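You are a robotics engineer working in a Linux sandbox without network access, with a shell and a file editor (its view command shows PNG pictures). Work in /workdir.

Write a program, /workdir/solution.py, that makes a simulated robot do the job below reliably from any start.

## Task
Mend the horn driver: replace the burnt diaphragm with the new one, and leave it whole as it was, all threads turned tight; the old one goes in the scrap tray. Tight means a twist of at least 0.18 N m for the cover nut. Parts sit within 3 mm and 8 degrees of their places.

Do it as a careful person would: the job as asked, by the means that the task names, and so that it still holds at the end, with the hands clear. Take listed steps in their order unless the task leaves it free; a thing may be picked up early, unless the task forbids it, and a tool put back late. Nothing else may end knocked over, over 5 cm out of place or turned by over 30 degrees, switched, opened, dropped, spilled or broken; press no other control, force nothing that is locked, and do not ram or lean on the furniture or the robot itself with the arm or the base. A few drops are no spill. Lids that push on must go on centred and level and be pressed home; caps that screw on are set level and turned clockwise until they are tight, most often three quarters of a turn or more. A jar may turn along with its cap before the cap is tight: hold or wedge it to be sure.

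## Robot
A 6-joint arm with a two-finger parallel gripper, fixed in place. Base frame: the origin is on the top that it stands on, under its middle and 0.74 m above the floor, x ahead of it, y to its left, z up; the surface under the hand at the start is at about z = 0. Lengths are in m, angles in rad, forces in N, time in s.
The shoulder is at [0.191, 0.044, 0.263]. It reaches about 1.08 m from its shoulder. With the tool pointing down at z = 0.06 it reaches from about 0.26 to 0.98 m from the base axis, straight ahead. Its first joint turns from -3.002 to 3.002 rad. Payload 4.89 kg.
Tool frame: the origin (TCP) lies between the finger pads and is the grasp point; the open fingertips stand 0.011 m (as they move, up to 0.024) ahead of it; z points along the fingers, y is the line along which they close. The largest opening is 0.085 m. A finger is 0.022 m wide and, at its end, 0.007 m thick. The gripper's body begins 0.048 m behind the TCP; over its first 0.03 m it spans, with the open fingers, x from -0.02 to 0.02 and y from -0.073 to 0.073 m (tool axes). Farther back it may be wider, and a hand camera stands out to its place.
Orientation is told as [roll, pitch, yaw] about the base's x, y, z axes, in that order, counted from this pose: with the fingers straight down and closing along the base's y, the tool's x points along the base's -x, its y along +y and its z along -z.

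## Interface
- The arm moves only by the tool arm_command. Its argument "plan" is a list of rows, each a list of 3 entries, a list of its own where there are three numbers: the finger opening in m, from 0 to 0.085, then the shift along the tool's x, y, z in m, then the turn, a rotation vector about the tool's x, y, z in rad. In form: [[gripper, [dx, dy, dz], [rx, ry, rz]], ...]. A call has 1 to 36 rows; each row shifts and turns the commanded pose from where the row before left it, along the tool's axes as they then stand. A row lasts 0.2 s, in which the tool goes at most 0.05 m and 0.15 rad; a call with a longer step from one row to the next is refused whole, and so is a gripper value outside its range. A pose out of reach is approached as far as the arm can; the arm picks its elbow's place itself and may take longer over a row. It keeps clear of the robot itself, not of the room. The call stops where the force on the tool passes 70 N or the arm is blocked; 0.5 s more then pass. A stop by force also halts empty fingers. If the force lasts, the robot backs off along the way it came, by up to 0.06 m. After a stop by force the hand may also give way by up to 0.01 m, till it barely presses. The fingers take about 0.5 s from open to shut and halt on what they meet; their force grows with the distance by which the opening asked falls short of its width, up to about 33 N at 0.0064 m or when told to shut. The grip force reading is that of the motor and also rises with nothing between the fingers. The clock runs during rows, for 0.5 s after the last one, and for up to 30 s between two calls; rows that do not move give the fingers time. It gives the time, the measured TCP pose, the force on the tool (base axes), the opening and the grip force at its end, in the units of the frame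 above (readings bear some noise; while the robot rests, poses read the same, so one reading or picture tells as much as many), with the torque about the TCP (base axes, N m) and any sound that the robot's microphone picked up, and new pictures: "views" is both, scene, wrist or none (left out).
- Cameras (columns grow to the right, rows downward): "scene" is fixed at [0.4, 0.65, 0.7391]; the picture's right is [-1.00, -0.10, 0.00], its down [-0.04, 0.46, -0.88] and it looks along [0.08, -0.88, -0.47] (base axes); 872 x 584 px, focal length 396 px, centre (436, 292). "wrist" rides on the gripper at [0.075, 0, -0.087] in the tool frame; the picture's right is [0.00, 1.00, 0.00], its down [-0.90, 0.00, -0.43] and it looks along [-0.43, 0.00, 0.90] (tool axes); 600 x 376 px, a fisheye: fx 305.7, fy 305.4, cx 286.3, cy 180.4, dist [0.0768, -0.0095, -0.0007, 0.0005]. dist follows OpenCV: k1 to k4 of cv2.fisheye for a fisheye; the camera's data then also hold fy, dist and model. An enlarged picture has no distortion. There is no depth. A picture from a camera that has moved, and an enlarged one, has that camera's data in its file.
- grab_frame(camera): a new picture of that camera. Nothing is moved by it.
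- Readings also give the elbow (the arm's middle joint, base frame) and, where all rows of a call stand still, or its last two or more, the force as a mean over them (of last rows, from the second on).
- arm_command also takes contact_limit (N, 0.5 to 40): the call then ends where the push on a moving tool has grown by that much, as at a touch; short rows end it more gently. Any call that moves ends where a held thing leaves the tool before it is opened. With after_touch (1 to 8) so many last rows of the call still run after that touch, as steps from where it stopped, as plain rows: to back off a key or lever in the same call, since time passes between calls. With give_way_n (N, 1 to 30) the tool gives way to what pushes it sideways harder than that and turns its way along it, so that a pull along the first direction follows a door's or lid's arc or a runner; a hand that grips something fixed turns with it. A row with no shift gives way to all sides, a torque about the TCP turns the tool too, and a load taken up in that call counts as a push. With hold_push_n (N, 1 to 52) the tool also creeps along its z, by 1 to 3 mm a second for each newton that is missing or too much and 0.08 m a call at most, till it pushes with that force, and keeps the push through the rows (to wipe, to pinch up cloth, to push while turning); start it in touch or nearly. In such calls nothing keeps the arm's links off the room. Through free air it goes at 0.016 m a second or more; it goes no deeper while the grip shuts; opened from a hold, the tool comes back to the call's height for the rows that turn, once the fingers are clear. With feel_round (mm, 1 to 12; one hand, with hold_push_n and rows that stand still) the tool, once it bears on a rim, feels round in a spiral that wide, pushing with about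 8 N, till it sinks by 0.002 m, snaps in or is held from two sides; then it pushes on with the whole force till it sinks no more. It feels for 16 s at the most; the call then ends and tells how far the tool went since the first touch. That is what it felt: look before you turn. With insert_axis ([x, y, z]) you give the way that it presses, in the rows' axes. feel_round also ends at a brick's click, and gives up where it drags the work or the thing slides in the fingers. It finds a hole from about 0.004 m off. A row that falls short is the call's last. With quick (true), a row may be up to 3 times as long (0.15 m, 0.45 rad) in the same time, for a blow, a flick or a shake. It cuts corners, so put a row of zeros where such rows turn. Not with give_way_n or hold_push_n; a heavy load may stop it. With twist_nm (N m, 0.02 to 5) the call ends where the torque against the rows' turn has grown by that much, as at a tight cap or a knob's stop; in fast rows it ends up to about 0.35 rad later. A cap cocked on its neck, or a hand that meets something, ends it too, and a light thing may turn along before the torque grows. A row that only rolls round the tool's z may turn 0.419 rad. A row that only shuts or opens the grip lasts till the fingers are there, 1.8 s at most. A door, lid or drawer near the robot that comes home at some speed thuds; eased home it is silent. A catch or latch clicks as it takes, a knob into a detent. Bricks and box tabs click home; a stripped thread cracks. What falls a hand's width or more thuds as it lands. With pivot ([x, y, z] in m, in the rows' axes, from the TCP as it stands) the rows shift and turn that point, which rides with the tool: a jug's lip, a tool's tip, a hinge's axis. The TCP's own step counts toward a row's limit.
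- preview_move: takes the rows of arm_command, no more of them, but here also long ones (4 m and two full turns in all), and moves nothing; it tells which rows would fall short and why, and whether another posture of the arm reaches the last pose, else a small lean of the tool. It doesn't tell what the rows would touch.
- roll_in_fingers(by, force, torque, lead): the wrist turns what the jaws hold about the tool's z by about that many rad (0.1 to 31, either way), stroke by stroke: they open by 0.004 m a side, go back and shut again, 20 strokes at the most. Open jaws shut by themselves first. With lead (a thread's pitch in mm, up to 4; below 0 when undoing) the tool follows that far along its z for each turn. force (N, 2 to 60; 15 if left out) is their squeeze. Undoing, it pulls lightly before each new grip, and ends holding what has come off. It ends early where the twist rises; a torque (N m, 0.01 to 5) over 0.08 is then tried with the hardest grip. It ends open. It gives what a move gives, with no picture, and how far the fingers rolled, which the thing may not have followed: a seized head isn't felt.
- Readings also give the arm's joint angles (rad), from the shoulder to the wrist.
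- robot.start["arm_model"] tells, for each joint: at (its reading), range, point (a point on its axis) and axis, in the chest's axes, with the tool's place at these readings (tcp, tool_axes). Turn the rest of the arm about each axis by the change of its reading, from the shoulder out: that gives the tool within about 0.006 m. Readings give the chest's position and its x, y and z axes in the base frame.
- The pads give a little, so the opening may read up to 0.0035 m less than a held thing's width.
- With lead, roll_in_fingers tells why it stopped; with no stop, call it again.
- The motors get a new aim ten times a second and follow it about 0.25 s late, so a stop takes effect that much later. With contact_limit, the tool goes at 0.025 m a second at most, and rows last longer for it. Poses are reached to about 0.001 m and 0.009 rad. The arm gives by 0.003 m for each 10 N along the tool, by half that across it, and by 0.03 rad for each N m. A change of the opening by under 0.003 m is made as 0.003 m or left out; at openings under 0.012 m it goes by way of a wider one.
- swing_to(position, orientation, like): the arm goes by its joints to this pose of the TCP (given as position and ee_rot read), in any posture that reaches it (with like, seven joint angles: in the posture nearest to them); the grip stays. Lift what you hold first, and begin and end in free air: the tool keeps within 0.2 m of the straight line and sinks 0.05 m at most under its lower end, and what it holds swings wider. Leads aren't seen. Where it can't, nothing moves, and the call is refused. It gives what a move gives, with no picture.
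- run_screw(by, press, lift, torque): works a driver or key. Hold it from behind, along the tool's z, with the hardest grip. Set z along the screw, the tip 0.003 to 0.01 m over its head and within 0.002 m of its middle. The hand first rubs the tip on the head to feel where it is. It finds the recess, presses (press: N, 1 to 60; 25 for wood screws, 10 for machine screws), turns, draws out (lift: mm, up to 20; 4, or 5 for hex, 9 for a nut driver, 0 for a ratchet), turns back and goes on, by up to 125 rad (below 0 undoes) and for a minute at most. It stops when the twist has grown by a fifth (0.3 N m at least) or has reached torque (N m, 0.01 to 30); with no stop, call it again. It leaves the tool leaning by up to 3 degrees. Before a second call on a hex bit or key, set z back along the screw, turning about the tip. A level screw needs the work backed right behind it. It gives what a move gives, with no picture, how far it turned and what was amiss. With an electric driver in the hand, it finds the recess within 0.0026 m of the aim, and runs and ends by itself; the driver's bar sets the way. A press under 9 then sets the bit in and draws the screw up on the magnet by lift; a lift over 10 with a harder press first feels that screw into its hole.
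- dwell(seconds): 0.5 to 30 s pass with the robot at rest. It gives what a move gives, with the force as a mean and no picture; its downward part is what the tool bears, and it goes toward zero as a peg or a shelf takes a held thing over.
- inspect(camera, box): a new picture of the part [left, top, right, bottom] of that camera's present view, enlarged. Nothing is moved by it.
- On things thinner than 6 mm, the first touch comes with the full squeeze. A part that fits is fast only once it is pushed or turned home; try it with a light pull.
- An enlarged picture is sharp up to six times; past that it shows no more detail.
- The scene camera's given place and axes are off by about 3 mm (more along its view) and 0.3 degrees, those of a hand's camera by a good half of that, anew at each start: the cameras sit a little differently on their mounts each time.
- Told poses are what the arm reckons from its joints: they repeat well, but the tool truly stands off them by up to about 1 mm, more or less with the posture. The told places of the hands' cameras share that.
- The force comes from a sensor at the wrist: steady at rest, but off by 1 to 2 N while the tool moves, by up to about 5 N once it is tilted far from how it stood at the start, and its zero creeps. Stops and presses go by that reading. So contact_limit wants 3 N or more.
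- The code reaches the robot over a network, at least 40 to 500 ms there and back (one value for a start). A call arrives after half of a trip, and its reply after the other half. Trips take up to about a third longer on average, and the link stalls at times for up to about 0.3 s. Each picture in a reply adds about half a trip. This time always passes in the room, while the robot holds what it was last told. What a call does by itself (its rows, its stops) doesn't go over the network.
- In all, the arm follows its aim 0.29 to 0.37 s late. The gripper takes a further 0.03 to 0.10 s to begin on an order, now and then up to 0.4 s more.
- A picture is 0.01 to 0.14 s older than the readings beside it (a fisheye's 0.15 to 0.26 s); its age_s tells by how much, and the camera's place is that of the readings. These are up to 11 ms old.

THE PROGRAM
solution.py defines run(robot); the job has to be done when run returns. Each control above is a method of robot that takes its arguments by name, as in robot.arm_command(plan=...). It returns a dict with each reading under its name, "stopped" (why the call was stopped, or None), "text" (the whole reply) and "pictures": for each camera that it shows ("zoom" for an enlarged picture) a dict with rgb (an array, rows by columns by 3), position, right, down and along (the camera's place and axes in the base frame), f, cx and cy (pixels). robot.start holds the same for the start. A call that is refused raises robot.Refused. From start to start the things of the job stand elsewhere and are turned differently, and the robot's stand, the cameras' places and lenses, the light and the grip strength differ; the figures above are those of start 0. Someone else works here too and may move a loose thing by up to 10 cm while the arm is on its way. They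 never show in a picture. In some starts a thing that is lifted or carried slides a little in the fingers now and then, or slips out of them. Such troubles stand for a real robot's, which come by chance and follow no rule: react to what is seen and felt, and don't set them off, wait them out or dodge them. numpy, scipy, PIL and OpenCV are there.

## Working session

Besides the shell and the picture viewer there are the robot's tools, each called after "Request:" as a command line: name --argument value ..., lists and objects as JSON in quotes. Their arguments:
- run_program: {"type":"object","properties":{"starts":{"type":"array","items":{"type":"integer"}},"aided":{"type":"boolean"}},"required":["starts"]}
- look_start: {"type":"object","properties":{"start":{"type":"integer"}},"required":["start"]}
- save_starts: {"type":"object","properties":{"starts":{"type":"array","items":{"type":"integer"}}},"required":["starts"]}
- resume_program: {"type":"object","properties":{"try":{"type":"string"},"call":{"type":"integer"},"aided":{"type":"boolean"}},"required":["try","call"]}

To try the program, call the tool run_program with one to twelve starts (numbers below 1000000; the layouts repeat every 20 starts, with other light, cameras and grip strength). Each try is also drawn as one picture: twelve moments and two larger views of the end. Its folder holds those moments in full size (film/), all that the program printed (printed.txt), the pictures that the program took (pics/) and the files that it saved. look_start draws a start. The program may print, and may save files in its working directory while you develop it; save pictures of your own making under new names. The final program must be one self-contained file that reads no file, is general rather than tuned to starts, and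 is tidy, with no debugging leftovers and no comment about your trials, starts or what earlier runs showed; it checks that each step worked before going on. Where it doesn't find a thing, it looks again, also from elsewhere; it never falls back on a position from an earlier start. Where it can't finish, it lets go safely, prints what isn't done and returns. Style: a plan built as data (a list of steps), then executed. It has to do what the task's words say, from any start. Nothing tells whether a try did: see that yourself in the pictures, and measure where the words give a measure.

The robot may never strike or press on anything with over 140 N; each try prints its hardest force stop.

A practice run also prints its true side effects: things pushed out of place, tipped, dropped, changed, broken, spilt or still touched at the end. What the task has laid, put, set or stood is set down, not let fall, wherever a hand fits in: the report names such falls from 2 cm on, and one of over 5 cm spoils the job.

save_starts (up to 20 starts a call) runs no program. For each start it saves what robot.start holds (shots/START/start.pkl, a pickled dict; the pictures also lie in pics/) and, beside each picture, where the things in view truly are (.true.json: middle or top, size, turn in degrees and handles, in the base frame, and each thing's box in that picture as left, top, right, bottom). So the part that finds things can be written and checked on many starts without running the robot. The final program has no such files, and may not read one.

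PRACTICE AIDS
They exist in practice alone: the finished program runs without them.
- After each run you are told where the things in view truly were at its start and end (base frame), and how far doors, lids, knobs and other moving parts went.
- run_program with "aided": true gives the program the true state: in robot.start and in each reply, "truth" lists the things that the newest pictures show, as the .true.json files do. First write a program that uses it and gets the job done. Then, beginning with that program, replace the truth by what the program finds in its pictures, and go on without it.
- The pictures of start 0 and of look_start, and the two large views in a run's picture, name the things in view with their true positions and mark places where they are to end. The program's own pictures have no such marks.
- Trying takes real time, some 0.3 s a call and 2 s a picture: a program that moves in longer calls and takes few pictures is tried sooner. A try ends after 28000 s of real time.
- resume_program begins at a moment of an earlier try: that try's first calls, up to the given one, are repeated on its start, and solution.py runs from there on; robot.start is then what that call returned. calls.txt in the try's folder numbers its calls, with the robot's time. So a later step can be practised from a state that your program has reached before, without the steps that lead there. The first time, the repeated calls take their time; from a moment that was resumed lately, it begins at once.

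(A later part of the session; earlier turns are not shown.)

```bash
cd /workdir; cat src/c_vision.py src/d_arm.py
```

```text
# ---------------------------------------------------------------- pictures

HUES = {"red": (-22, 20, 0.4), "brown": (-58, -12, 0.22), "brass": (-105, -55, 0.25),
        "blue": (105, 165, 0.35), "green": (-200, -125, 0.09)}
FLAT = np.array([1, 1, 0, 0, 0, 1.0])
SHIFT = np.array([1, 1, 0, 0, 0, 0.0])
HEIGHT = np.array([0, 0, 1, 0, 0, 0.0])
FREE = np.ones(6)


class Camera:
    """What is learnt about a camera: how it truly sits, and the table's colour in it."""

    def __init__(self):
        self.mount = np.zeros(6)
        self.table = None


class View:
    """One picture, with the means to compare it with models."""

    def __init__(self, picture, camera):
        self.data, self.camera, self.cache = picture, camera, {}
        self.rgb = cv2.GaussianBlur(np.asarray(picture["rgb"], np.float32), (0, 0), 0.9)
        self.told = np.eye(4)
        axes = np.transpose([picture["right"], picture["down"], picture["along"]])
        self.told[:3, :3] = Rotation.from_matrix(axes).as_matrix()
        self.told[:3, 3] = picture["position"]
        level = np.log(self.rgb + 5)
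        self.chroma = level[..., ::2] - level[..., 1:2]
        if camera.table is None:
            self.learn_table()

    def learn_table(self):
        green = self.chroma[(self.colour("green") > 0) & (self.rgb[..., 1] > 60)]
        if len(green) > 2000:
            self.camera.table = np.median(green, axis=0)

    @property
    def place(self):
        return self.told @ nudge(self.camera.mount)

    def project(self, points, place=None):
        """Where points show, as array indices (column, row)."""
        place, data = self.place if place is None else place, self.data
        local = (points - place[:3, 3]) @ place[:3, :3]
        if data.get("model") == "fisheye":
            off = np.hypot(local[..., 0], local[..., 1]) + 1e-12
            angle = np.arctan2(off, local[..., 2])
            scale = angle * np.polyval([*data["dist"][::-1], 1], angle ** 2) / off
        else:
            scale = 1 / np.maximum(local[..., 2], 1e-3)
        focal = (data["f"], data.get("fy", data["f"]))
        return local[..., :2] * scale[..., None] * focal + (data["cx"] - 0.5, data["cy"] - 0.5)

    def pixel(self, point):
        """The size of one pixel at this point, in m."""
        return np.linalg.norm(point - self.told[:3, 3]) / self.data["f"]

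    def inside(self, pixels):
        return ((pixels > 1) & (pixels < np.subtract(self.rgb.shape[1::-1], 2))).all(-1)

    @staticmethod
    def sample(image, pixels):
        pixels = np.clip(pixels, -9, 9999).astype(np.float32)
        return cv2.remap(image, pixels[..., 0], pixels[..., 1], cv2.INTER_LINEAR)

    def blot(self, points):
        """Take the colour out of the picture where these points show."""
        cv2.fillConvexPoly(self.chroma, cv2.convexHull(np.int32(self.project(points))), (0, 0))
        self.cache = {}

    def colour(self, name):
        """1 where the picture has this colour, else 0."""
        if name not in self.cache:
            strength = np.linalg.norm(self.chroma, axis=2)
            if name.startswith("not "):
                mask = self.colour(name[4:]) == 0
            elif name == "grey":
                mask = (strength < 0.3) & (self.colour("table") == 0)
            elif name == "table" and self.camera.table is not None:
                table = self.camera.table
                off = np.linalg.norm(self.chroma - table, axis=2)
                mask = (off < 0.085) & (self.rgb[..., 1] > 45)
            else:
                low, high, least = HUES["green" if name == "table" else name]
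                hue = np.degrees(np.arctan2(self.chroma[..., 1], self.chroma[..., 0]))
                mask = ((hue - low) % 360 < high - low) & (strength > least)
            self.cache[name] = mask.astype(np.float32)
        return self.cache[name]

    def grain(self, blur):
        """Which way edges run at each pixel (as a doubled angle), whatever their contrast."""
        if blur not in self.cache:
            if blur:
                field = cv2.GaussianBlur(self.grain(0), (0, 0), blur) * np.hypot(1, blur / 2.5)
            else:
                dx, dy = (cv2.Sobel(self.rgb, -1, *way, scale=0.125) for way in ((1, 0), (0, 1)))
                xx, yy, xy = (cv2.GaussianBlur((a * b).sum(2), (0, 0), 0.8)
                              for a, b in ((dx, dx), (dy, dy), (dx, dy)))
                energy = xx + yy
                field = np.dstack([yy - xx, -2 * xy]) / (
                    energy + 5 * np.median(energy) + 2)[..., None]
            self.cache[blur] = field.astype(np.float32)
        return self.cache[blur]

    def facing(self, rows, frames):
        eye = np.einsum("...i,...ij->...j", self.told[:3, 3] - frames[..., :3, 3],
                        frames[..., :3, :3])
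        return eye @ rows[:, 6:].T > (rows[:, :3] * rows[:, 6:]).sum(1)

    def trace(self, rows, frames):
        """Where edge points show, and which way their edges run there."""
        pixels = self.project(carry(frames, rows[:, :3]))
        run = self.project(carry(frames, rows[:, :3] + 1e-4 * rows[:, 3:6])) - pixels
        return pixels, run / (np.linalg.norm(run, axis=-1, keepdims=True) + 1e-12)

    def mean(self, values, rows, frames):
        seen = self.facing(rows, frames)
        return (values * seen).sum(-1) / np.maximum(seen.sum(-1), 0.4 * len(rows))

    def colour_match(self, colour, rows, frames):
        values = self.sample(self.colour(colour), self.project(carry(frames, rows[:, :3])))
        return self.mean(values, rows, frames)

    def edge_match(self, rows, frames, blur=0.0):
        pixels, run = self.trace(rows, frames)
        blur = round(blur / self.pixel(frames[0, :3, 3]))
        field, (x, y) = self.sample(self.grain(blur), pixels), np.moveaxis(run, -1, 0)
        return self.mean(field[..., 0] * (x * x - y * y) + field[..., 1] * 2 * x * y, rows, frames)

    def nearest_edges(self, rows, frame, reach):
        """For model points: the point, the picture's best edge near it, and that edge's normal."""
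        pixels, run = self.trace(rows, frame)
        normal = run[:, ::-1] * (1, -1)
        width = max(reach / self.pixel(frame[:3, 3]), 1.5)
        offsets = np.arange(-np.ceil(2 * width) - 2, np.ceil(2 * width) + 3) / 2
        across = pixels[:, None] + offsets[:, None] * normal[:, None]
        profile = sum(self.sample(self.rgb, across + k * run[:, None]) for k in (-1.5, 0, 1.5)) / 3
        slope, offsets = np.linalg.norm(profile[:, 2:] - profile[:, :-2], axis=2), offsets[1:-1]
        peaks = (slope[:, 1:-1] >= slope[:, :-2]) & (slope[:, 1:-1] > slope[:, 2:])
        merit = peaks * np.sqrt(slope[:, 1:-1]) * np.exp(-0.5 * (offsets[1:-1] / width) ** 2)
        best, each = merit.argmax(1) + 1, np.arange(len(rows))
        before, peak, after = (slope[each, best + k] for k in (-1, 0, 1))
        shift = offsets[best] + np.clip((after - before) / (2 * peak - before - after + 1e-6), -1, 1) / 4
        good = ((merit.max(1) > 0) & (peak > 2.5) & self.facing(rows, frame)
                & self.inside(across[:, [0, -1]]).all(1))
        return rows[good, :3], (pixels + shift[:, None] * normal)[good], normal[good]


def colour_score(views, shape, frames):
    """How well a shape's own colours match, the first above all, and how well those around it."""
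    *body, around = (np.mean([view.colour_match(*group, frames) for view in views], 0)
                     for group in shape.body + [shape.around])
    return body[0] * (1 + np.mean(body[1:] or body, 0)) / 2, around


def edge_score(views, shape, frames, blur=0.0):
    return np.mean([view.edge_match(shape.edges, frames, blur) for view in views], 0)


def fit(views, shape, frame, freedom, reach=0.0012, calibrate=False):
    """Settle a pose onto the pictures' edges; to calibrate, the camera's mounting as well."""
    camera, start = views[0].camera, frame
    if not np.any(freedom):
        return frame
    leeway = np.r_[freedom * (0.004, 0.004, 0.004, 0.15, 0.15, 0.15 * (shape.turns > 0)),
                   np.repeat((0.002, 0.003), 3) * calibrate]
    loose = leeway > 0
    mount, guess = camera.mount, np.zeros(loose.sum())

    def unpack(values):
        steps = np.zeros(12)
        steps[loose] = values * leeway[loose]
        return start @ nudge(steps[:6]), mount + steps[6:]

    def misses(values):
        trial, seat = unpack(values)
        out = [((view.project(carry(trial, points), view.told @ nudge(seat)) - pixels) * normal).sum(1)
               / max(0.2 * window / view.pixel(start[:3, 3]), 0.4)
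               for view, (points, pixels, normal) in zip(views, found)]
        out = np.concatenate(out)
        return np.r_[np.sign(out) * np.sqrt(np.log1p(out ** 2)), values]

    for window in np.geomspace(reach, 0.0004, 5 if calibrate else 3):
        found = [view.nearest_edges(shape.edges, frame, window) for view in views]
        guess = least_squares(misses, guess, max_nfev=25).x
        frame, camera.mount = unpack(guess)
    return frame


class Sighting:
    """A pose settled onto the pictures, and how well they bear it out."""

    def __init__(self, views, shape, frame, freedom):
        frame = fit(views, shape, frame, freedom)
        if shape.turns and freedom[5]:
            turned = frame @ nudge(np.outer(np.linspace(-0.3, 0.3, 121), (0, 0, 0, 0, 0, 1)))
            gain = edge_score(views, shape, turned)
            if gain.max() > gain[60] + 0.04:
                frame = fit(views, shape, turned[gain.argmax()], freedom)
        self.shape, self.frame = shape, frame
        self.edges = edge_score(views, shape, frame[None])[0]
        self.body, self.around = (score[0] for score in colour_score(views, shape, frame[None]))
        self.merit = self.edges + self.body / 2 + self.around / 8
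        self.sure = self.edges > 0.5 and self.body > 0.45 and self.around >= 0.75 * shape.faint


def search(views, shape, guess, spread, most=1, allowed=None):
    """The best sightings within a spread (six half-ranges) of a guess, best first."""
    rng = np.random.default_rng(0)
    spread = np.array(spread, float)
    spread[5] = min(spread[5], PI / shape.turns) if shape.turns else 0
    pitch = np.clip(shape.radius / 5, 0.004, 0.009)
    count = 8 * spread[0] * spread[1] / pitch ** 2 * (1 + 400 * spread[2])
    steps = rng.uniform(-1, 1, (int(np.clip(count, 3000, 2e5)), 6)) * spread
    steps[:, 3:5] *= rng.uniform(0, 1, (len(steps), 1))

    def frames_of(steps):
        return guess @ nudge(steps * (1, 1, 1, 1, 1, 0)) @ nudge(steps * (0, 0, 0, 0, 0, 1))

    def ranked(steps, blur):
        scores = [[]]
        for first in range(0, len(steps), 3000):
            frames = frames_of(steps[first:first + 3000])
            body, around = colour_score(views, shape, frames)
            scores.append(edge_score(views, shape, frames, blur) + body / 2 + around / 8 if blur
                          else body + np.minimum(body, around))
        return steps[np.argsort(-np.concatenate(scores))]

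    if allowed is not None:
        steps = steps[allowed(frames_of(steps)[:, :2, 3])]
    if spread[0] > 0.06:
        steps = ranked(steps, None)[:25000]
    if spread[0] <= 0.06 or spread[2]:
        steps = ranked(steps, 0.0015 + 0.008 * spread[0])
    found = []
    while len(found) < most and len(steps):
        near = np.hypot(*(steps - steps[0])[:, :2].T) < min(shape.radius * (0.5 if spread[2] else 1.2), spread[0])
        best, steps = steps[near][:40], steps[~near]
        for size, turn in ((0.003, PI), (0.002, 0), (0.0014, 0), (0.001, 0), (0.0006, 0)):
            angle = size / min(shape.radius, 0.03)
            scale = np.minimum((size, size, size, angle, angle, max(angle, turn)), spread / 2)
            crowd = np.repeat(best, 50 if turn else 25, 0)
            crowd = np.vstack([best, crowd + rng.normal(size=crowd.shape) * scale])
            crowd[:, 5] = wrap(crowd[:, 5] * shape.turns) / max(shape.turns, 1)
            best = ranked(np.clip(crowd, -spread, spread), size / 2)[:40]
        found.append(Sighting(views, shape, frames_of(best[0]), spread > 0))
    return sorted(found, key=lambda sighting: -sighting.merit)


def track(views, shape, guess, freedom):
    """The sighting of a thing that is at or close to a guess."""
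    near = Sighting(views, shape, guess, freedom)
    wider = search(views, shape, guess, freedom * (0.007, 0.007, 0.006, 0.25, 0.25, 0.4), 2)[0]
    return wider if wider.merit > near.merit + 0.04 else near


# ---------------------------------------------------------------- the arm

WIDE_OPEN = 0.085
WRIST_LIMIT = 2.98
TOOL_SIGNS = (1, -1, -1)


def finger_reach(opening):
    """How far the fingertips stand ahead of the grasp point."""
    return 0.024 - 0.013 * (opening / WIDE_OPEN) ** 2.5


class Arm:
    """Moves the hand (z up, x toward its camera). Rows are gathered, then sent together."""

    def __init__(self, robot):
        start = robot.start
        self.robot, self.rows, self.load = robot, [], None
        self.note(start)
        self.aim, self.opening = self.hand, min(self.gap, WIDE_OPEN)
        self.axis = np.add(start["chest position"], start["arm_model"]["point"][0])[:2]
        (radius, bearing), first = self.polar(self.hand), start["joint angles"][0]
        self.offset = radius * np.sin(bearing - first)
        self.roll_zero = self.roll - first + yaw_of(self.hand)

    def note(self, reading):
        self.reading, self.gap = reading, reading["finger_gap"]
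        self.roll = reading["joint angles"][6]
        self.hand = pose(*reading["position"])
        self.hand[:3, :3] = Rotation.from_euler("xyz", reading["ee_rot"]).as_matrix()
        self.hand = self.hand @ pose(yaw=PI)

    def call(self, control, **arguments):
        try:
            return getattr(self.robot, control)(**arguments)
        except self.robot.Refused as refusal:
            raise Trouble(f"{control} was refused: {refusal}") from refusal

    def command(self, control, **arguments):
        """Use a control that moves the hand by itself, and go on from where it ends."""
        self.note(self.call(control, **arguments))
        self.aim = self.hand

    def polar(self, frame):
        x, y = frame[:2, 3] - self.axis
        return np.array([np.hypot(x, y), np.arctan2(y, x)])

    def joints_at(self, frame):
        """The first joint's angle and the wrist's roll, with the hand upright in this pose."""
        radius, bearing = self.polar(frame)
        first = bearing - np.arcsin(np.clip(self.offset / radius, -1, 1))
        return np.array([first, wrap(first - yaw_of(frame) + self.roll_zero)])

    def row(self, step):
        step = np.r_[np.round(step[:3], 4), np.round(step[3:], 3)]
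        self.aim = self.aim @ nudge(step)
        self.rows.append([self.opening, *(step.reshape(2, 3) * TOOL_SIGNS).tolist()])
        return self

    def wait(self, count=1):
        for _ in range(count):
            self.row(np.zeros(6))
        return self

    def fingers(self, opening):
        self.opening = round(float(min(opening, WIDE_OPEN)), 4)
        return self.wait()

    def glide(self, goal, pace=0.04):
        start, way = self.aim, steps_of(between(self.aim, goal))
        shift, turn = np.linalg.norm(way.reshape(2, 3), axis=1)
        if shift > 1e-4 or turn > 1e-3:
            count = int(np.ceil(max(shift / pace, turn / 0.14)))
            for share in np.linspace(0, 1, count + 1)[1:]:
                self.row(steps_of(between(self.aim, start @ nudge(way * share))))
        return self

    def lift(self, height, pace=0.015):
        return self.glide(raised(self.aim, height), pace)

    def spin(self, angle, rise=0.0):
        """Roll anticlockwise about the fingers' axis, rising along it meanwhile."""
        count = int(np.ceil(abs(angle) / 0.415))
        for lift in np.diff(np.round(np.linspace(0, rise, count + 1), 4)):
            self.row(np.array([0, 0, lift, 0, 0, angle / count]))
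        return self

    def send(self, **options):
        """Run the gathered rows. True if they ended at a touch or twist that was asked for."""
        rows, self.rows = self.rows, []
        end, self.aim = self.aim, self.hand
        for first in range(0, len(rows), 36):
            self.command("arm_command", plan=rows[first:first + 36], views="none", **options)
            stop = self.reading["stopped"] or ""
            lost = self.load and ("left the tool" in stop or self.gap < self.load - 0.003)
            short = "out of reach" in self.reading["text"]
            if stop or lost or short:
                if "row's line" not in stop:
                    self.command("dwell", seconds=0.5)
                if lost:
                    self.load = None
                    raise Slipped("the part left the fingers")
                if short or not options:
                    raise Trouble(stop or "a pose is out of reach")
                return True
        self.aim = end @ nudge(0.3 * steps_of(between(end, self.hand)))
        return False

    def settle(self, goal):
        """Correct the hand's pose by its readings."""
        for _ in range(3):
            miss = steps_of(between(self.hand, goal))
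            if np.all(np.abs(miss) < (0.0004, 0.0004, 0.001, 0.008, 0.008, 0.01)):
                return
            self.aim = self.aim @ nudge(0.5 * steps_of(between(self.aim, self.hand)))
            self.glide(goal, 0.01).wait().send()

    def route(self, goal, floor):
        """Poses that lead up, round the base and down; floor(places) is the least height there."""
        start, way = self.aim, steps_of(between(self.aim, goal))
        if np.hypot(*way[:2]) < 0.005 and np.linalg.norm(way[3:]) < 0.3:
            return [goal]
        swing, roll = self.joints_at(goal) - self.joints_at(start)
        turn = swing - roll
        share = np.linspace(0, 1, int(max(apart(start, goal) / 0.019, abs(turn) / 0.13)) + 2)
        radius, bearing = np.linspace(self.polar(start), self.polar(goal), len(share)).T
        places = self.axis + radius[:, None] * unit(bearing)
        spans = np.linalg.norm(places[:, None] - places, axis=2)
        level = start[2, 3] if start[2, 3] > 0.19 else min(start[2, 3], goal[2, 3])
        heights = np.maximum((floor(places) - spans).max(1), level)
        return [pose(*place, z, yaw_of(start) + turn * part)
                for place, z, part in zip(places, heights, share)] + [goal]

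    def travel(self, goal, floor):
        *way, goal = self.route(goal, floor)
        pace = 0.028 if self.load else 0.045
        for index, frame in enumerate(way):
            corner = index in (0, len(way) - 1) and abs(frame[2, 3] - goal[2, 3]) > 0.005
            self.glide(frame, pace).wait(int(corner))
        self.glide(goal, pace).wait(2).send()

    def reaches(self, goal, floor, then=()):
        """Whether the way to a goal, and on to further poses, is within the arm's reach."""
        way = self.route(goal, floor)
        way = [self.aim] + way[:-2:4] + way[-2:] + list(then)
        plan = [[self.opening, *(steps_of(between(*pair)).reshape(2, 3) * TOOL_SIGNS).tolist()]
                for pair in zip(way, way[1:])]
        return "every row is in reach" in self.call("preview_move", plan=plan)["text"]

    def stand(self, over, z, floor):
        """Look down on a place; where that is out of reach, turn the hand and stand back."""
        for back in (0, 0.25 * z, 0.45 * z):
            for turn in (0, PI / 2, -PI / 2, PI):
                goal = levelled(over, z) @ pose(yaw=turn) @ pose(back)
                if self.reaches(goal, floor):
                    return self.travel(goal, floor)
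        raise Trouble("no place to look from is in reach")


class Eye:
    """The camera on the hand."""

    def __init__(self, arm):
        self.arm, self.camera = arm, Camera()
        self.first = View(arm.robot.start["pictures"]["wrist"], self.camera)
        self.seat = between(arm.hand, self.first.told)

    def wide(self):
        return View(self.arm.call("grab_frame", camera="wrist")["pictures"]["wrist"], self.camera)

    def zoom(self, frame, shape, margin=0.008):
        """An enlarged picture of a thing at this pose."""
        rim = carry(frame, halo(shape.radius + margin, shape.height)[:, :3])
        pixels = self.first.project(rim, self.arm.hand @ self.seat)
        size = np.array(self.first.rgb.shape[1::-1])
        middle = np.clip((pixels.min(0) + pixels.max(0)) / 2, 0, size)
        half = max(np.ptp(pixels, axis=0).max() / 2, 40)
        box = np.r_[np.maximum(middle - half, 0), np.minimum(middle + half, size)].astype(int)
        reply = self.arm.call("inspect", camera="wrist", box=box.tolist())
        return View(reply["pictures"]["zoom"], self.camera)


class TableMap:
    """Where the table has been seen to be bare.

    room is each cell's distance from anything else; open leaves small things out of account.
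    """

    CELL = 0.01

    def __init__(self):
        axis = np.arange(-120, 121) * self.CELL
        self.places = np.stack(np.meshgrid(axis, axis, indexing="ij"), -1)
        self.bare = np.zeros(self.places.shape[:2], np.uint8)
        self.room = self.open = np.zeros(self.bare.shape)

    def distances(self, frame):
        return np.linalg.norm(self.places - frame[:2, 3], axis=2)

    def add(self, view):
        pixels = view.project(np.dstack([self.places, np.zeros(self.bare.shape)]))
        table = view.sample(cv2.medianBlur(view.colour("table"), 5), pixels) > 0.5
        self.bare |= table & (self.distances(view.told) < 0.75)
        _, labels, stats, _ = cv2.connectedComponentsWithStats(1 - self.bare, connectivity=4)
        small = stats[labels, cv2.CC_STAT_AREA] * self.CELL ** 2 < 0.03
        self.room, self.open = (cv2.distanceTransform(mask, cv2.DIST_L2, 5) * self.CELL
                                for mask in (self.bare, self.bare | small))

    def block(self, frame):
        self.room = np.minimum(self.room, self.distances(frame))

    def open_at(self, places):
        cells = np.round((places - self.places[0, 0]) / self.CELL).astype(int)
        return self.open[tuple(np.clip(cells, 0, len(self.open) - 1).T)]
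```

```bash
cd /workdir; sed -n 1,340p src/e_job.py
```

```text
# ---------------------------------------------------------------- the job

LOOK_Z, SEARCH_Z, HIGH_Z = 0.135, 0.2, 0.36
LOW_THINGS_Z = 0.033
THREAD_Z = 0.0503
STROKE = 2 * WRIST_LIMIT
TIGHT_NM = 0.28
PAD_DEPTH = 0.016
CAMERA_UP_LIMIT, CAMERA_DOWN_LIMIT = -1.25, 0.87
SETTLING_TILT = 1.07
STUDS = copies(STUD_ANGLES, *[circle(0.0025, z, 6, at=(STUD_RADIUS, 0)) for z in (0.047, STUD_TOP_Z)])


class Thing:
    """Something on the table, and where it was last seen. Its first shape is the upright one."""

    def __init__(self, name, shapes):
        self.name, self.shapes, self.shape, self.frame = name, shapes, shapes[0], None

    def points(self, frame=None):
        return carry(self.frame if frame is None else frame, self.shape.edges[:, :3])


class Part(Thing):
    """A part of the driver.

    seat is its pose on the driver, lead the height from which it is lowered onto that, grip_z
    the height of the grasp point over its foot, and squeeze the opening asked for to hold it.
    """

    def __init__(self, name, shapes, seat, lead, width, grip_z, squeeze=0.0, beneath=None):
        super().__init__(name, shapes)
        self.seat, self.lead, self.width, self.grip_z = seat, lead, width, grip_z
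        self.squeeze, self.beneath = squeeze, beneath
        self.opening, self.threaded = width + 0.010, shapes is NUT
        self.tried = self.tight = self.lost = False


def make_parts():
    on_plate = pose(z=PLATE_Z)
    parts = [Part(f"nut {number}", NUT, pose(*STUD_RADIUS * unit(angle), NUT_SEAT_Z),
                  0.014, 0.026, 0.0455) for number, angle in enumerate(STUD_ANGLES, 1)]
    parts += [Part("cover", COVER, on_plate, 0.024, 0.057, 0.0295, beneath="clamp ring"),
              Part("clamp ring", RING, pose(z=0.05), 0.011, 0.048, 0.023, beneath="new diaphragm"),
              Part("burnt diaphragm", BURNT_DIAPHRAGM, on_plate, 0.017, 0.048, 0.023, 0.043),
              Part("new diaphragm", NEW_DIAPHRAGM, on_plate, 0.017, 0.048, 0.023, 0.043)]
    return {part.name: part for part in parts}


def best_rest(lean):
    """The least tilt at which a held part can be set down, and the hand's pitch for that.

    lean is the pitch that the hand would have with the part upright. A part that would not
    settle on its foot is stood on its side, to be righted from there.
    """
    rest = wrap(np.clip(wrap(lean), CAMERA_UP_LIMIT, CAMERA_DOWN_LIMIT) - lean)
    if SETTLING_TILT < abs(rest) < PI / 2:
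        rest = np.copysign(PI / 2, rest)
    return rest, wrap(lean + rest)


class Job:
    def __init__(self, robot):
        self.arm = Arm(robot)
        self.eye, self.map, self.parts = Eye(self.arm), TableMap(), make_parts()
        self.driver, self.tray = Thing("driver", [DRIVER]), Thing("scrap tray", [TRAY])
        self.held = self.in_hand = None

    # ------------------------------------------------------------ where things are

    def others(self, thing):
        return [part for part in self.parts.values()
                if part.frame is not None and part not in (thing, self.held)]

    def obstacles(self, part):
        """Points on all the small things but this part."""
        return np.vstack([thing.points() for thing in self.others(part) + [self.driver, self.tray]
                          if thing.frame is not None] + [carry(self.driver.frame, STUDS[:, :3])])

    def on_driver(self, frame):
        return apart(frame, self.driver.frame) < 0.07 and frame[2, 3] > 0.025

    def in_tray(self, part):
        middle = between(self.tray.frame, part.frame @ pose(z=part.shape.height / 2))[:3, 3]
        return np.all(np.abs(middle) < (0.045, 0.035, 0.018))

    def stud_under(self, part):
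        """The stud that a nut is on, or None."""
        for angle in STUD_ANGLES:
            stud = self.driver.frame @ pose(*STUD_RADIUS * unit(angle))
            if (part.threaded and apart(stud, part.frame) < 0.003 and tilt_of(part.frame) < 0.2
                    and PLATE_Z < part.frame[2, 3] < STUD_TOP_Z - 0.001):
                return stud
        return None

    def seated(self, part):
        miss, turns = between(self.driver.frame @ part.seat, part.frame), part.shape.turns
        return (np.hypot(*miss[:2, 3]) < 0.002 and abs(miss[2, 3]) < 0.0012
                and tilt_of(miss) < 0.04 and abs(wrap(yaw_of(miss) * turns)) <= 0.09 * turns)

    def parked(self, part):
        return (abs(part.frame[2, 3]) < 0.002 and tilt_of(part.frame) < 0.05
                and apart(part.frame, self.driver.frame) > 0.075 + part.shape.radius)

    def moved(self, thing, frame):
        """Note a thing's new pose; what lies on the driver has gone along with it."""
        if thing is self.driver:
            for part in self.others(thing):
                if self.on_driver(part.frame):
                    part.frame = frame @ between(thing.frame, part.frame)
        thing.frame = frame

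    def floor(self, places):
        """How high the hand has to be over these places to pass with what it holds."""
        points, hang, span = self.obstacles(None), 0.034, 0.07
        if self.held:
            hang = max(0.024, -self.held.points(self.in_hand)[:, 2].min())
        near = np.linalg.norm(places[:, None] - points[:, :2], axis=2) < span
        return np.maximum((near * points[:, 2]).max(1), LOW_THINGS_Z) + hang + 0.008

    # ------------------------------------------------------------ looking

    def may_lie(self, places):
        """Whether a part may lie at these places: on the open table, the driver or the tray."""
        good = self.map.open_at(places) > 0.01
        for thing in (self.driver, self.tray):
            if thing.frame is not None:
                good |= np.linalg.norm(places - thing.frame[:2, 3], axis=1) < 0.08
        return good

    def without_likes(self, view, thing):
        """A picture in which known parts that look just like this thing cannot be taken for it."""
        for other in self.others(thing):
            if other.shape is thing.shape:
                view.blot(carry(other.frame, halo(other.shape.radius + 0.003, other.shape.height)[:, :3]))
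        return view

    def overview(self, over):
        """A wide picture from high above a place; it adds to the map of the table."""
        if not self.held:
            self.arm.fingers(WIDE_OPEN)
        self.arm.stand(over, HIGH_Z, lambda places: HIGH_Z)
        view = self.eye.wide()
        view.learn_table()
        self.map.add(view)
        return view

    def scan(self, view, thing, shapes, near):
        """A thing's pose on the table from a wide picture, made sure of by an enlarged one."""
        tipped = np.array([0, 0, 0.003, 0.25, 0.25, 0])
        view, allowed = self.without_likes(view, thing), self.may_lie if isinstance(thing, Part) else None
        leads = [lead for shape in shapes for lead in search(
            [view], shape, levelled(near, 0), (0.45, 0.45, 0, 0, 0, PI), 5, allowed)]
        for lead in sorted(leads, key=lambda lead: -lead.merit)[:3]:
            shape = lead.shape
            close = self.eye.zoom(lead.frame, shape, 0.02)
            spread = (0.008, 0.008, 0, 0, 0, PI) + tipped * (shape is not shapes[0])
            seen = search([close], shape, lead.frame, spread)[0]
            beside = halo(1.3 * shape.radius + 0.004, shape.height)
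            if seen.sure and close.colour_match("table", beside, seen.frame[None])[0] > 0.4:
                return seen.frame @ shape.rest
        return None

    def hunt(self, thing, shapes, leads):
        """Look for a thing from above: over each lead, and then from all round the first."""
        stands = [lead @ pose(yaw=turn) for turn in (0, PI) for lead in leads]
        stands += [leads[0] @ pose(yaw=angle) @ pose(reach)
                   for reach in (0.15, 0.4) for angle in np.arange(0.5, 6) * PI / 3]
        for stand in stands:
            with suppress(Trouble):
                frame = self.scan(self.overview(stand), thing, shapes, stand)
                if frame is not None:
                    return frame
        raise Trouble(f"the {thing.name} was not found")

    def follow(self, thing):
        """Measure the driver or the tray again from where the hand is; True if it is there.

        A held part hides some of it; where its red mark is hidden, its turn is left as it was.
        """
        shape, view = thing.shape, self.eye.zoom(thing.frame, thing.shape)
        seen = track([view], shape, thing.frame, FLAT)
        if view.colour_match(*shape.body[-1], seen.frame[None])[0] < 0.8:
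            seen = track([view], shape, thing.frame, SHIFT)
        there = seen.edges > (0.28 if self.held else 0.45)
        if there:
            self.moved(thing, seen.frame)
        return there

    def visit(self, thing):
        """Look at the driver or the tray from close by; where it isn't, search for it."""
        for _ in range(3):
            self.arm.stand(pose(*thing.frame[:2, 3], 0, yaw_of(self.driver.frame)), LOOK_Z, self.floor)
            if self.follow(thing):
                return
            self.moved(thing, self.hunt(thing, thing.shapes, [thing.frame]))
        raise Trouble(f"the {thing.name} is not seen well enough")

    def adopt(self, part, seen, views):
        """Take a sighting as a part's pose, made exact by what the part rests on.

        Of the turns that look alike, the one nearest to its last is kept.
        """
        frame, turns = seen.frame @ seen.shape.rest, part.shape.turns
        back = yaw_of(between(frame, part.frame))
        part.frame = frame @ pose(yaw=back - wrap(back * turns) / max(turns, 1))
        part.lost, stud, z = False, self.stud_under(part), frame[2, 3]
        if stud is not None:
            part.frame = fit(views, part.shape, levelled(stud, z), HEIGHT)
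        elif tilt_of(part.frame) < 0.045:
            levels = [part.seat[2, 3], PLATE_Z] if self.on_driver(part.frame) else [
                TRAY_FLOOR_Z if self.in_tray(part) else 0.0]
            for level in levels:
                if abs(level - z) < (0.0012 if level > 0.01 else 0.0025):
                    part.frame = fit(views, part.shape, levelled(part.frame, level), FLAT)

    def measure(self, part):
        """Measure an upright part from close by; True if it is about where it was."""
        self.arm.fingers(max(part.opening, 0.05))
        if self.on_driver(part.frame):
            self.visit(self.driver)
        else:
            self.arm.travel(self.grasp(part) @ pose(z=0.06), self.floor)
        view = self.eye.zoom(part.frame, part.shape)
        seen = track([view], part.shape, part.frame, FREE)
        if seen.sure:
            self.adopt(part, seen, [view])
        return seen.sure

    def rummage(self, part, near):
        """Look from two sides for a part that may lie any way up; True if it is found."""
        views = []
        for turn in (0, np.copysign(PI / 2, self.arm.roll)):
            over = pose(*near[:2, 3], 0, yaw_of(self.arm.aim) + turn)
            self.arm.fingers(WIDE_OPEN).stand(over, SEARCH_Z, self.floor)
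            if not views and apart(over, self.driver.frame) < 0.12:
                self.follow(self.driver)
            views.append(self.without_likes(self.eye.zoom(over, DRIVER, 0.075), part))
        found = []
        for shape in part.shapes:
            z, lean = (0.003, 0.25) if shape.faint else (0.033, 0.9)
            spread = (0.105, 0.105, z + 0.004, lean, lean, PI)
            found += [seen for seen in search(views, shape, raised(over, z), spread, 4, self.may_lie)
                      if seen.sure]
        if found:
            self.adopt(part, max(found, key=lambda seen: seen.merit), views)
        return bool(found)

    def locate(self, part):
        """Look at a part; where it isn't, search round that place, on the driver, and afar."""
        if not part.lost and tilt_of(part.frame) < 0.1 and self.measure(part):
            return
        for _ in range(4):
            part.lost, last = True, part.frame
            if self.rummage(part, last):
                if apart(part.frame, last) < 0.04:
                    return
            elif not self.rummage(part, self.driver.frame):
                found = self.hunt(part, part.shapes, [levelled(last, 0)])
                part.frame = pose(*found[:2, 3], 0, yaw_of(last))
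        raise Trouble(f"the {part.name} is not seen well enough")

    # ------------------------------------------------------------ choosing the hand's pose

    def risks(self, part, points, hands):
        """For poses of the hand: how much it crowds these points, big things and the table."""
        x, y, z = np.moveaxis(carry(np.linalg.inv(hands), points), -1, 0)
        side, tip = part.opening / 2, finger_reach(part.width)
        depth = np.zeros(len(hands))
        for middle, half, inner, outer, start in (
                (0, 0.011, side, side + 0.007, -tip),  # fingers
                (0, 0.02, side, side + 0.03, 0.02),  # knuckles
                (0, 0.02, -1, 0.073, 0.048),  # body
                (0.05, 0.05, -1, 0.025, 0.062),  # camera
                (0, 0.045, -1, 0.045, 0.08), (0, 0.065, -1, 0.065, 0.17)):  # flange, wrist
            inside = [half - abs(x - middle), abs(y) - inner, outer - abs(y), z - start]
            depth = np.maximum(depth, np.min(inside, 0).max(1) + 0.003)
        camera, wrist = np.moveaxis(carry(hands, np.array([(0.1, 0, 0.06), (0, 0, 0.242)])), 1, 0)
        out = wrist[:, :2] - self.arm.axis
        outward = (hands[:, :2, 2] * out).sum(1) / np.linalg.norm(out, axis=1)
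        forearm_z = wrist[:, 2] + 0.1 * outward / np.hypot(outward, hands[:, 2, 2])
        rolls = np.array([self.arm.joints_at(hand)[1] for hand in hands])
        return (2000 * depth + 200 * np.maximum(0.14 - forearm_z, 0) + 9 * (abs(rolls) > 2.8)
                + 20 * np.maximum(0.08 - self.map.open_at(camera[:, :2]), 0)
                + 300 * np.maximum(0.14 - self.map.open_at(wrist[:, :2]), 0) * (wrist[:, 2] < 0.25))

    def grasp(self, part):
        """The hand's pose for taking a part across its round side.

        It is in reach and clear of other things, and lets a fallen part be turned upright.
        """
        frame, tip, hands, costs = part.frame, finger_reach(part.width), [], []
        uphill = np.arctan2(frame[2, 1], frame[2, 0]) if np.hypot(*frame[2, :2]) > 0.1 else 0
        lowest = max(part.points()[:, 2].min(), 0) + 0.0015
        for turn in uphill + np.arange(12) * PI / 6:
            waist = frame @ pose(z=part.grip_z - PAD_DEPTH, yaw=turn)
            upright = np.arctan2(waist[2, 0], waist[2, 2])
            for lean in [0] + [upright + pitch for pitch in (0, 0.15, -0.15, 0.3, -0.3, 0.5, 0.7, 0.87)]:
                hand = waist @ pitched(lean) @ pose(z=PAD_DEPTH)
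                if tilt_of(hand) < CAMERA_DOWN_LIMIT + 0.03:
                    corners = [(x, y * part.opening / 2, -tip) for x in (0.011, -0.011) for y in (1, -1)]
                    hands.append(raised(hand, max(lowest - carry(hand, np.array(corners))[:, 2].min(), 0)))
                    rest, pitch = best_rest(lean)
                    later = self.arm.joints_at(self.driver.frame @ pose(yaw=turn))[1]
                    costs.append(10 * abs(rest) + 4 * abs(pitch) + 3 * tilt_of(hand) + 5 * abs(hand[2, 1])
                                 + 0.3 * (turn != 0) + 0.3 * abs(np.sin(turn)) + 3 * (abs(later) > 2.8))
        costs += self.risks(part, np.vstack([self.obstacles(part), part.points()]), np.array(hands))
        for index in np.argsort(costs)[:40]:
            if self.arm.reaches(hands[index] @ pose(z=0.06), self.floor, [hands[index]]):
                return hands[index]
        raise Trouble(f"the {part.name} is out of reach")

    def free_spot(self, part):
        """A pose on the bare table for the held part: near, roomy and well within reach."""
        lean = -np.arctan2(self.in_hand[0, 2], self.in_hand[2, 2])
        lie = pitched(best_rest(lean)[0]) @ pose(yaw=yaw_of(pitched(lean) @ self.in_hand))
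        lie = raised(lie, -part.points(lie)[:, 2].min())
        good = self.map.room > part.shape.radius + 0.035
        for other in self.others(part) + [self.driver, self.tray]:
            gap = 0.045 if isinstance(other, Part) else 0.06
            good &= self.map.distances(other.frame) > other.shape.radius + part.shape.radius + gap
        cost = (self.map.distances(self.driver.frame) + self.map.distances(self.arm.hand) / 2
                - 1.5 * np.minimum(self.map.open, 0.18))
        turns, points, choices = wrap(np.arange(12) * PI / 6), self.obstacles(part), []
        while good.any() and len(choices) < 150:
            spots = np.array([pose(*self.map.places[good][cost[good].argmin()], 0,
                                   yaw_of(self.arm.hand) + turn) @ lie for turn in turns])
            hands = spots @ np.linalg.inv(self.in_hand)
            risks = 0.3 * abs(turns) + 10 * cost[good].min() + self.risks(part, points, hands)
            choices += [(risks[index], spots[index]) for index in np.argsort(risks)[:3]]
            good &= self.map.distances(spots[0]) > 0.04
        for _, spot in sorted(choices, key=lambda choice: choice[0]):
            hand = spot @ np.linalg.inv(self.in_hand)
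            around = [pose(*0.06 * unit(angle), 0.08) @ hand for angle in np.arange(4) * PI / 2]
            if self.arm.reaches(raised(hand, 0.03), self.floor, [hand] + around):
                return spot
        raise Trouble(f"there is no room for the {part.name}")

    def tray_spot(self):
        """A place in the tray, counted from the tray, that the held part can be brought to."""
```

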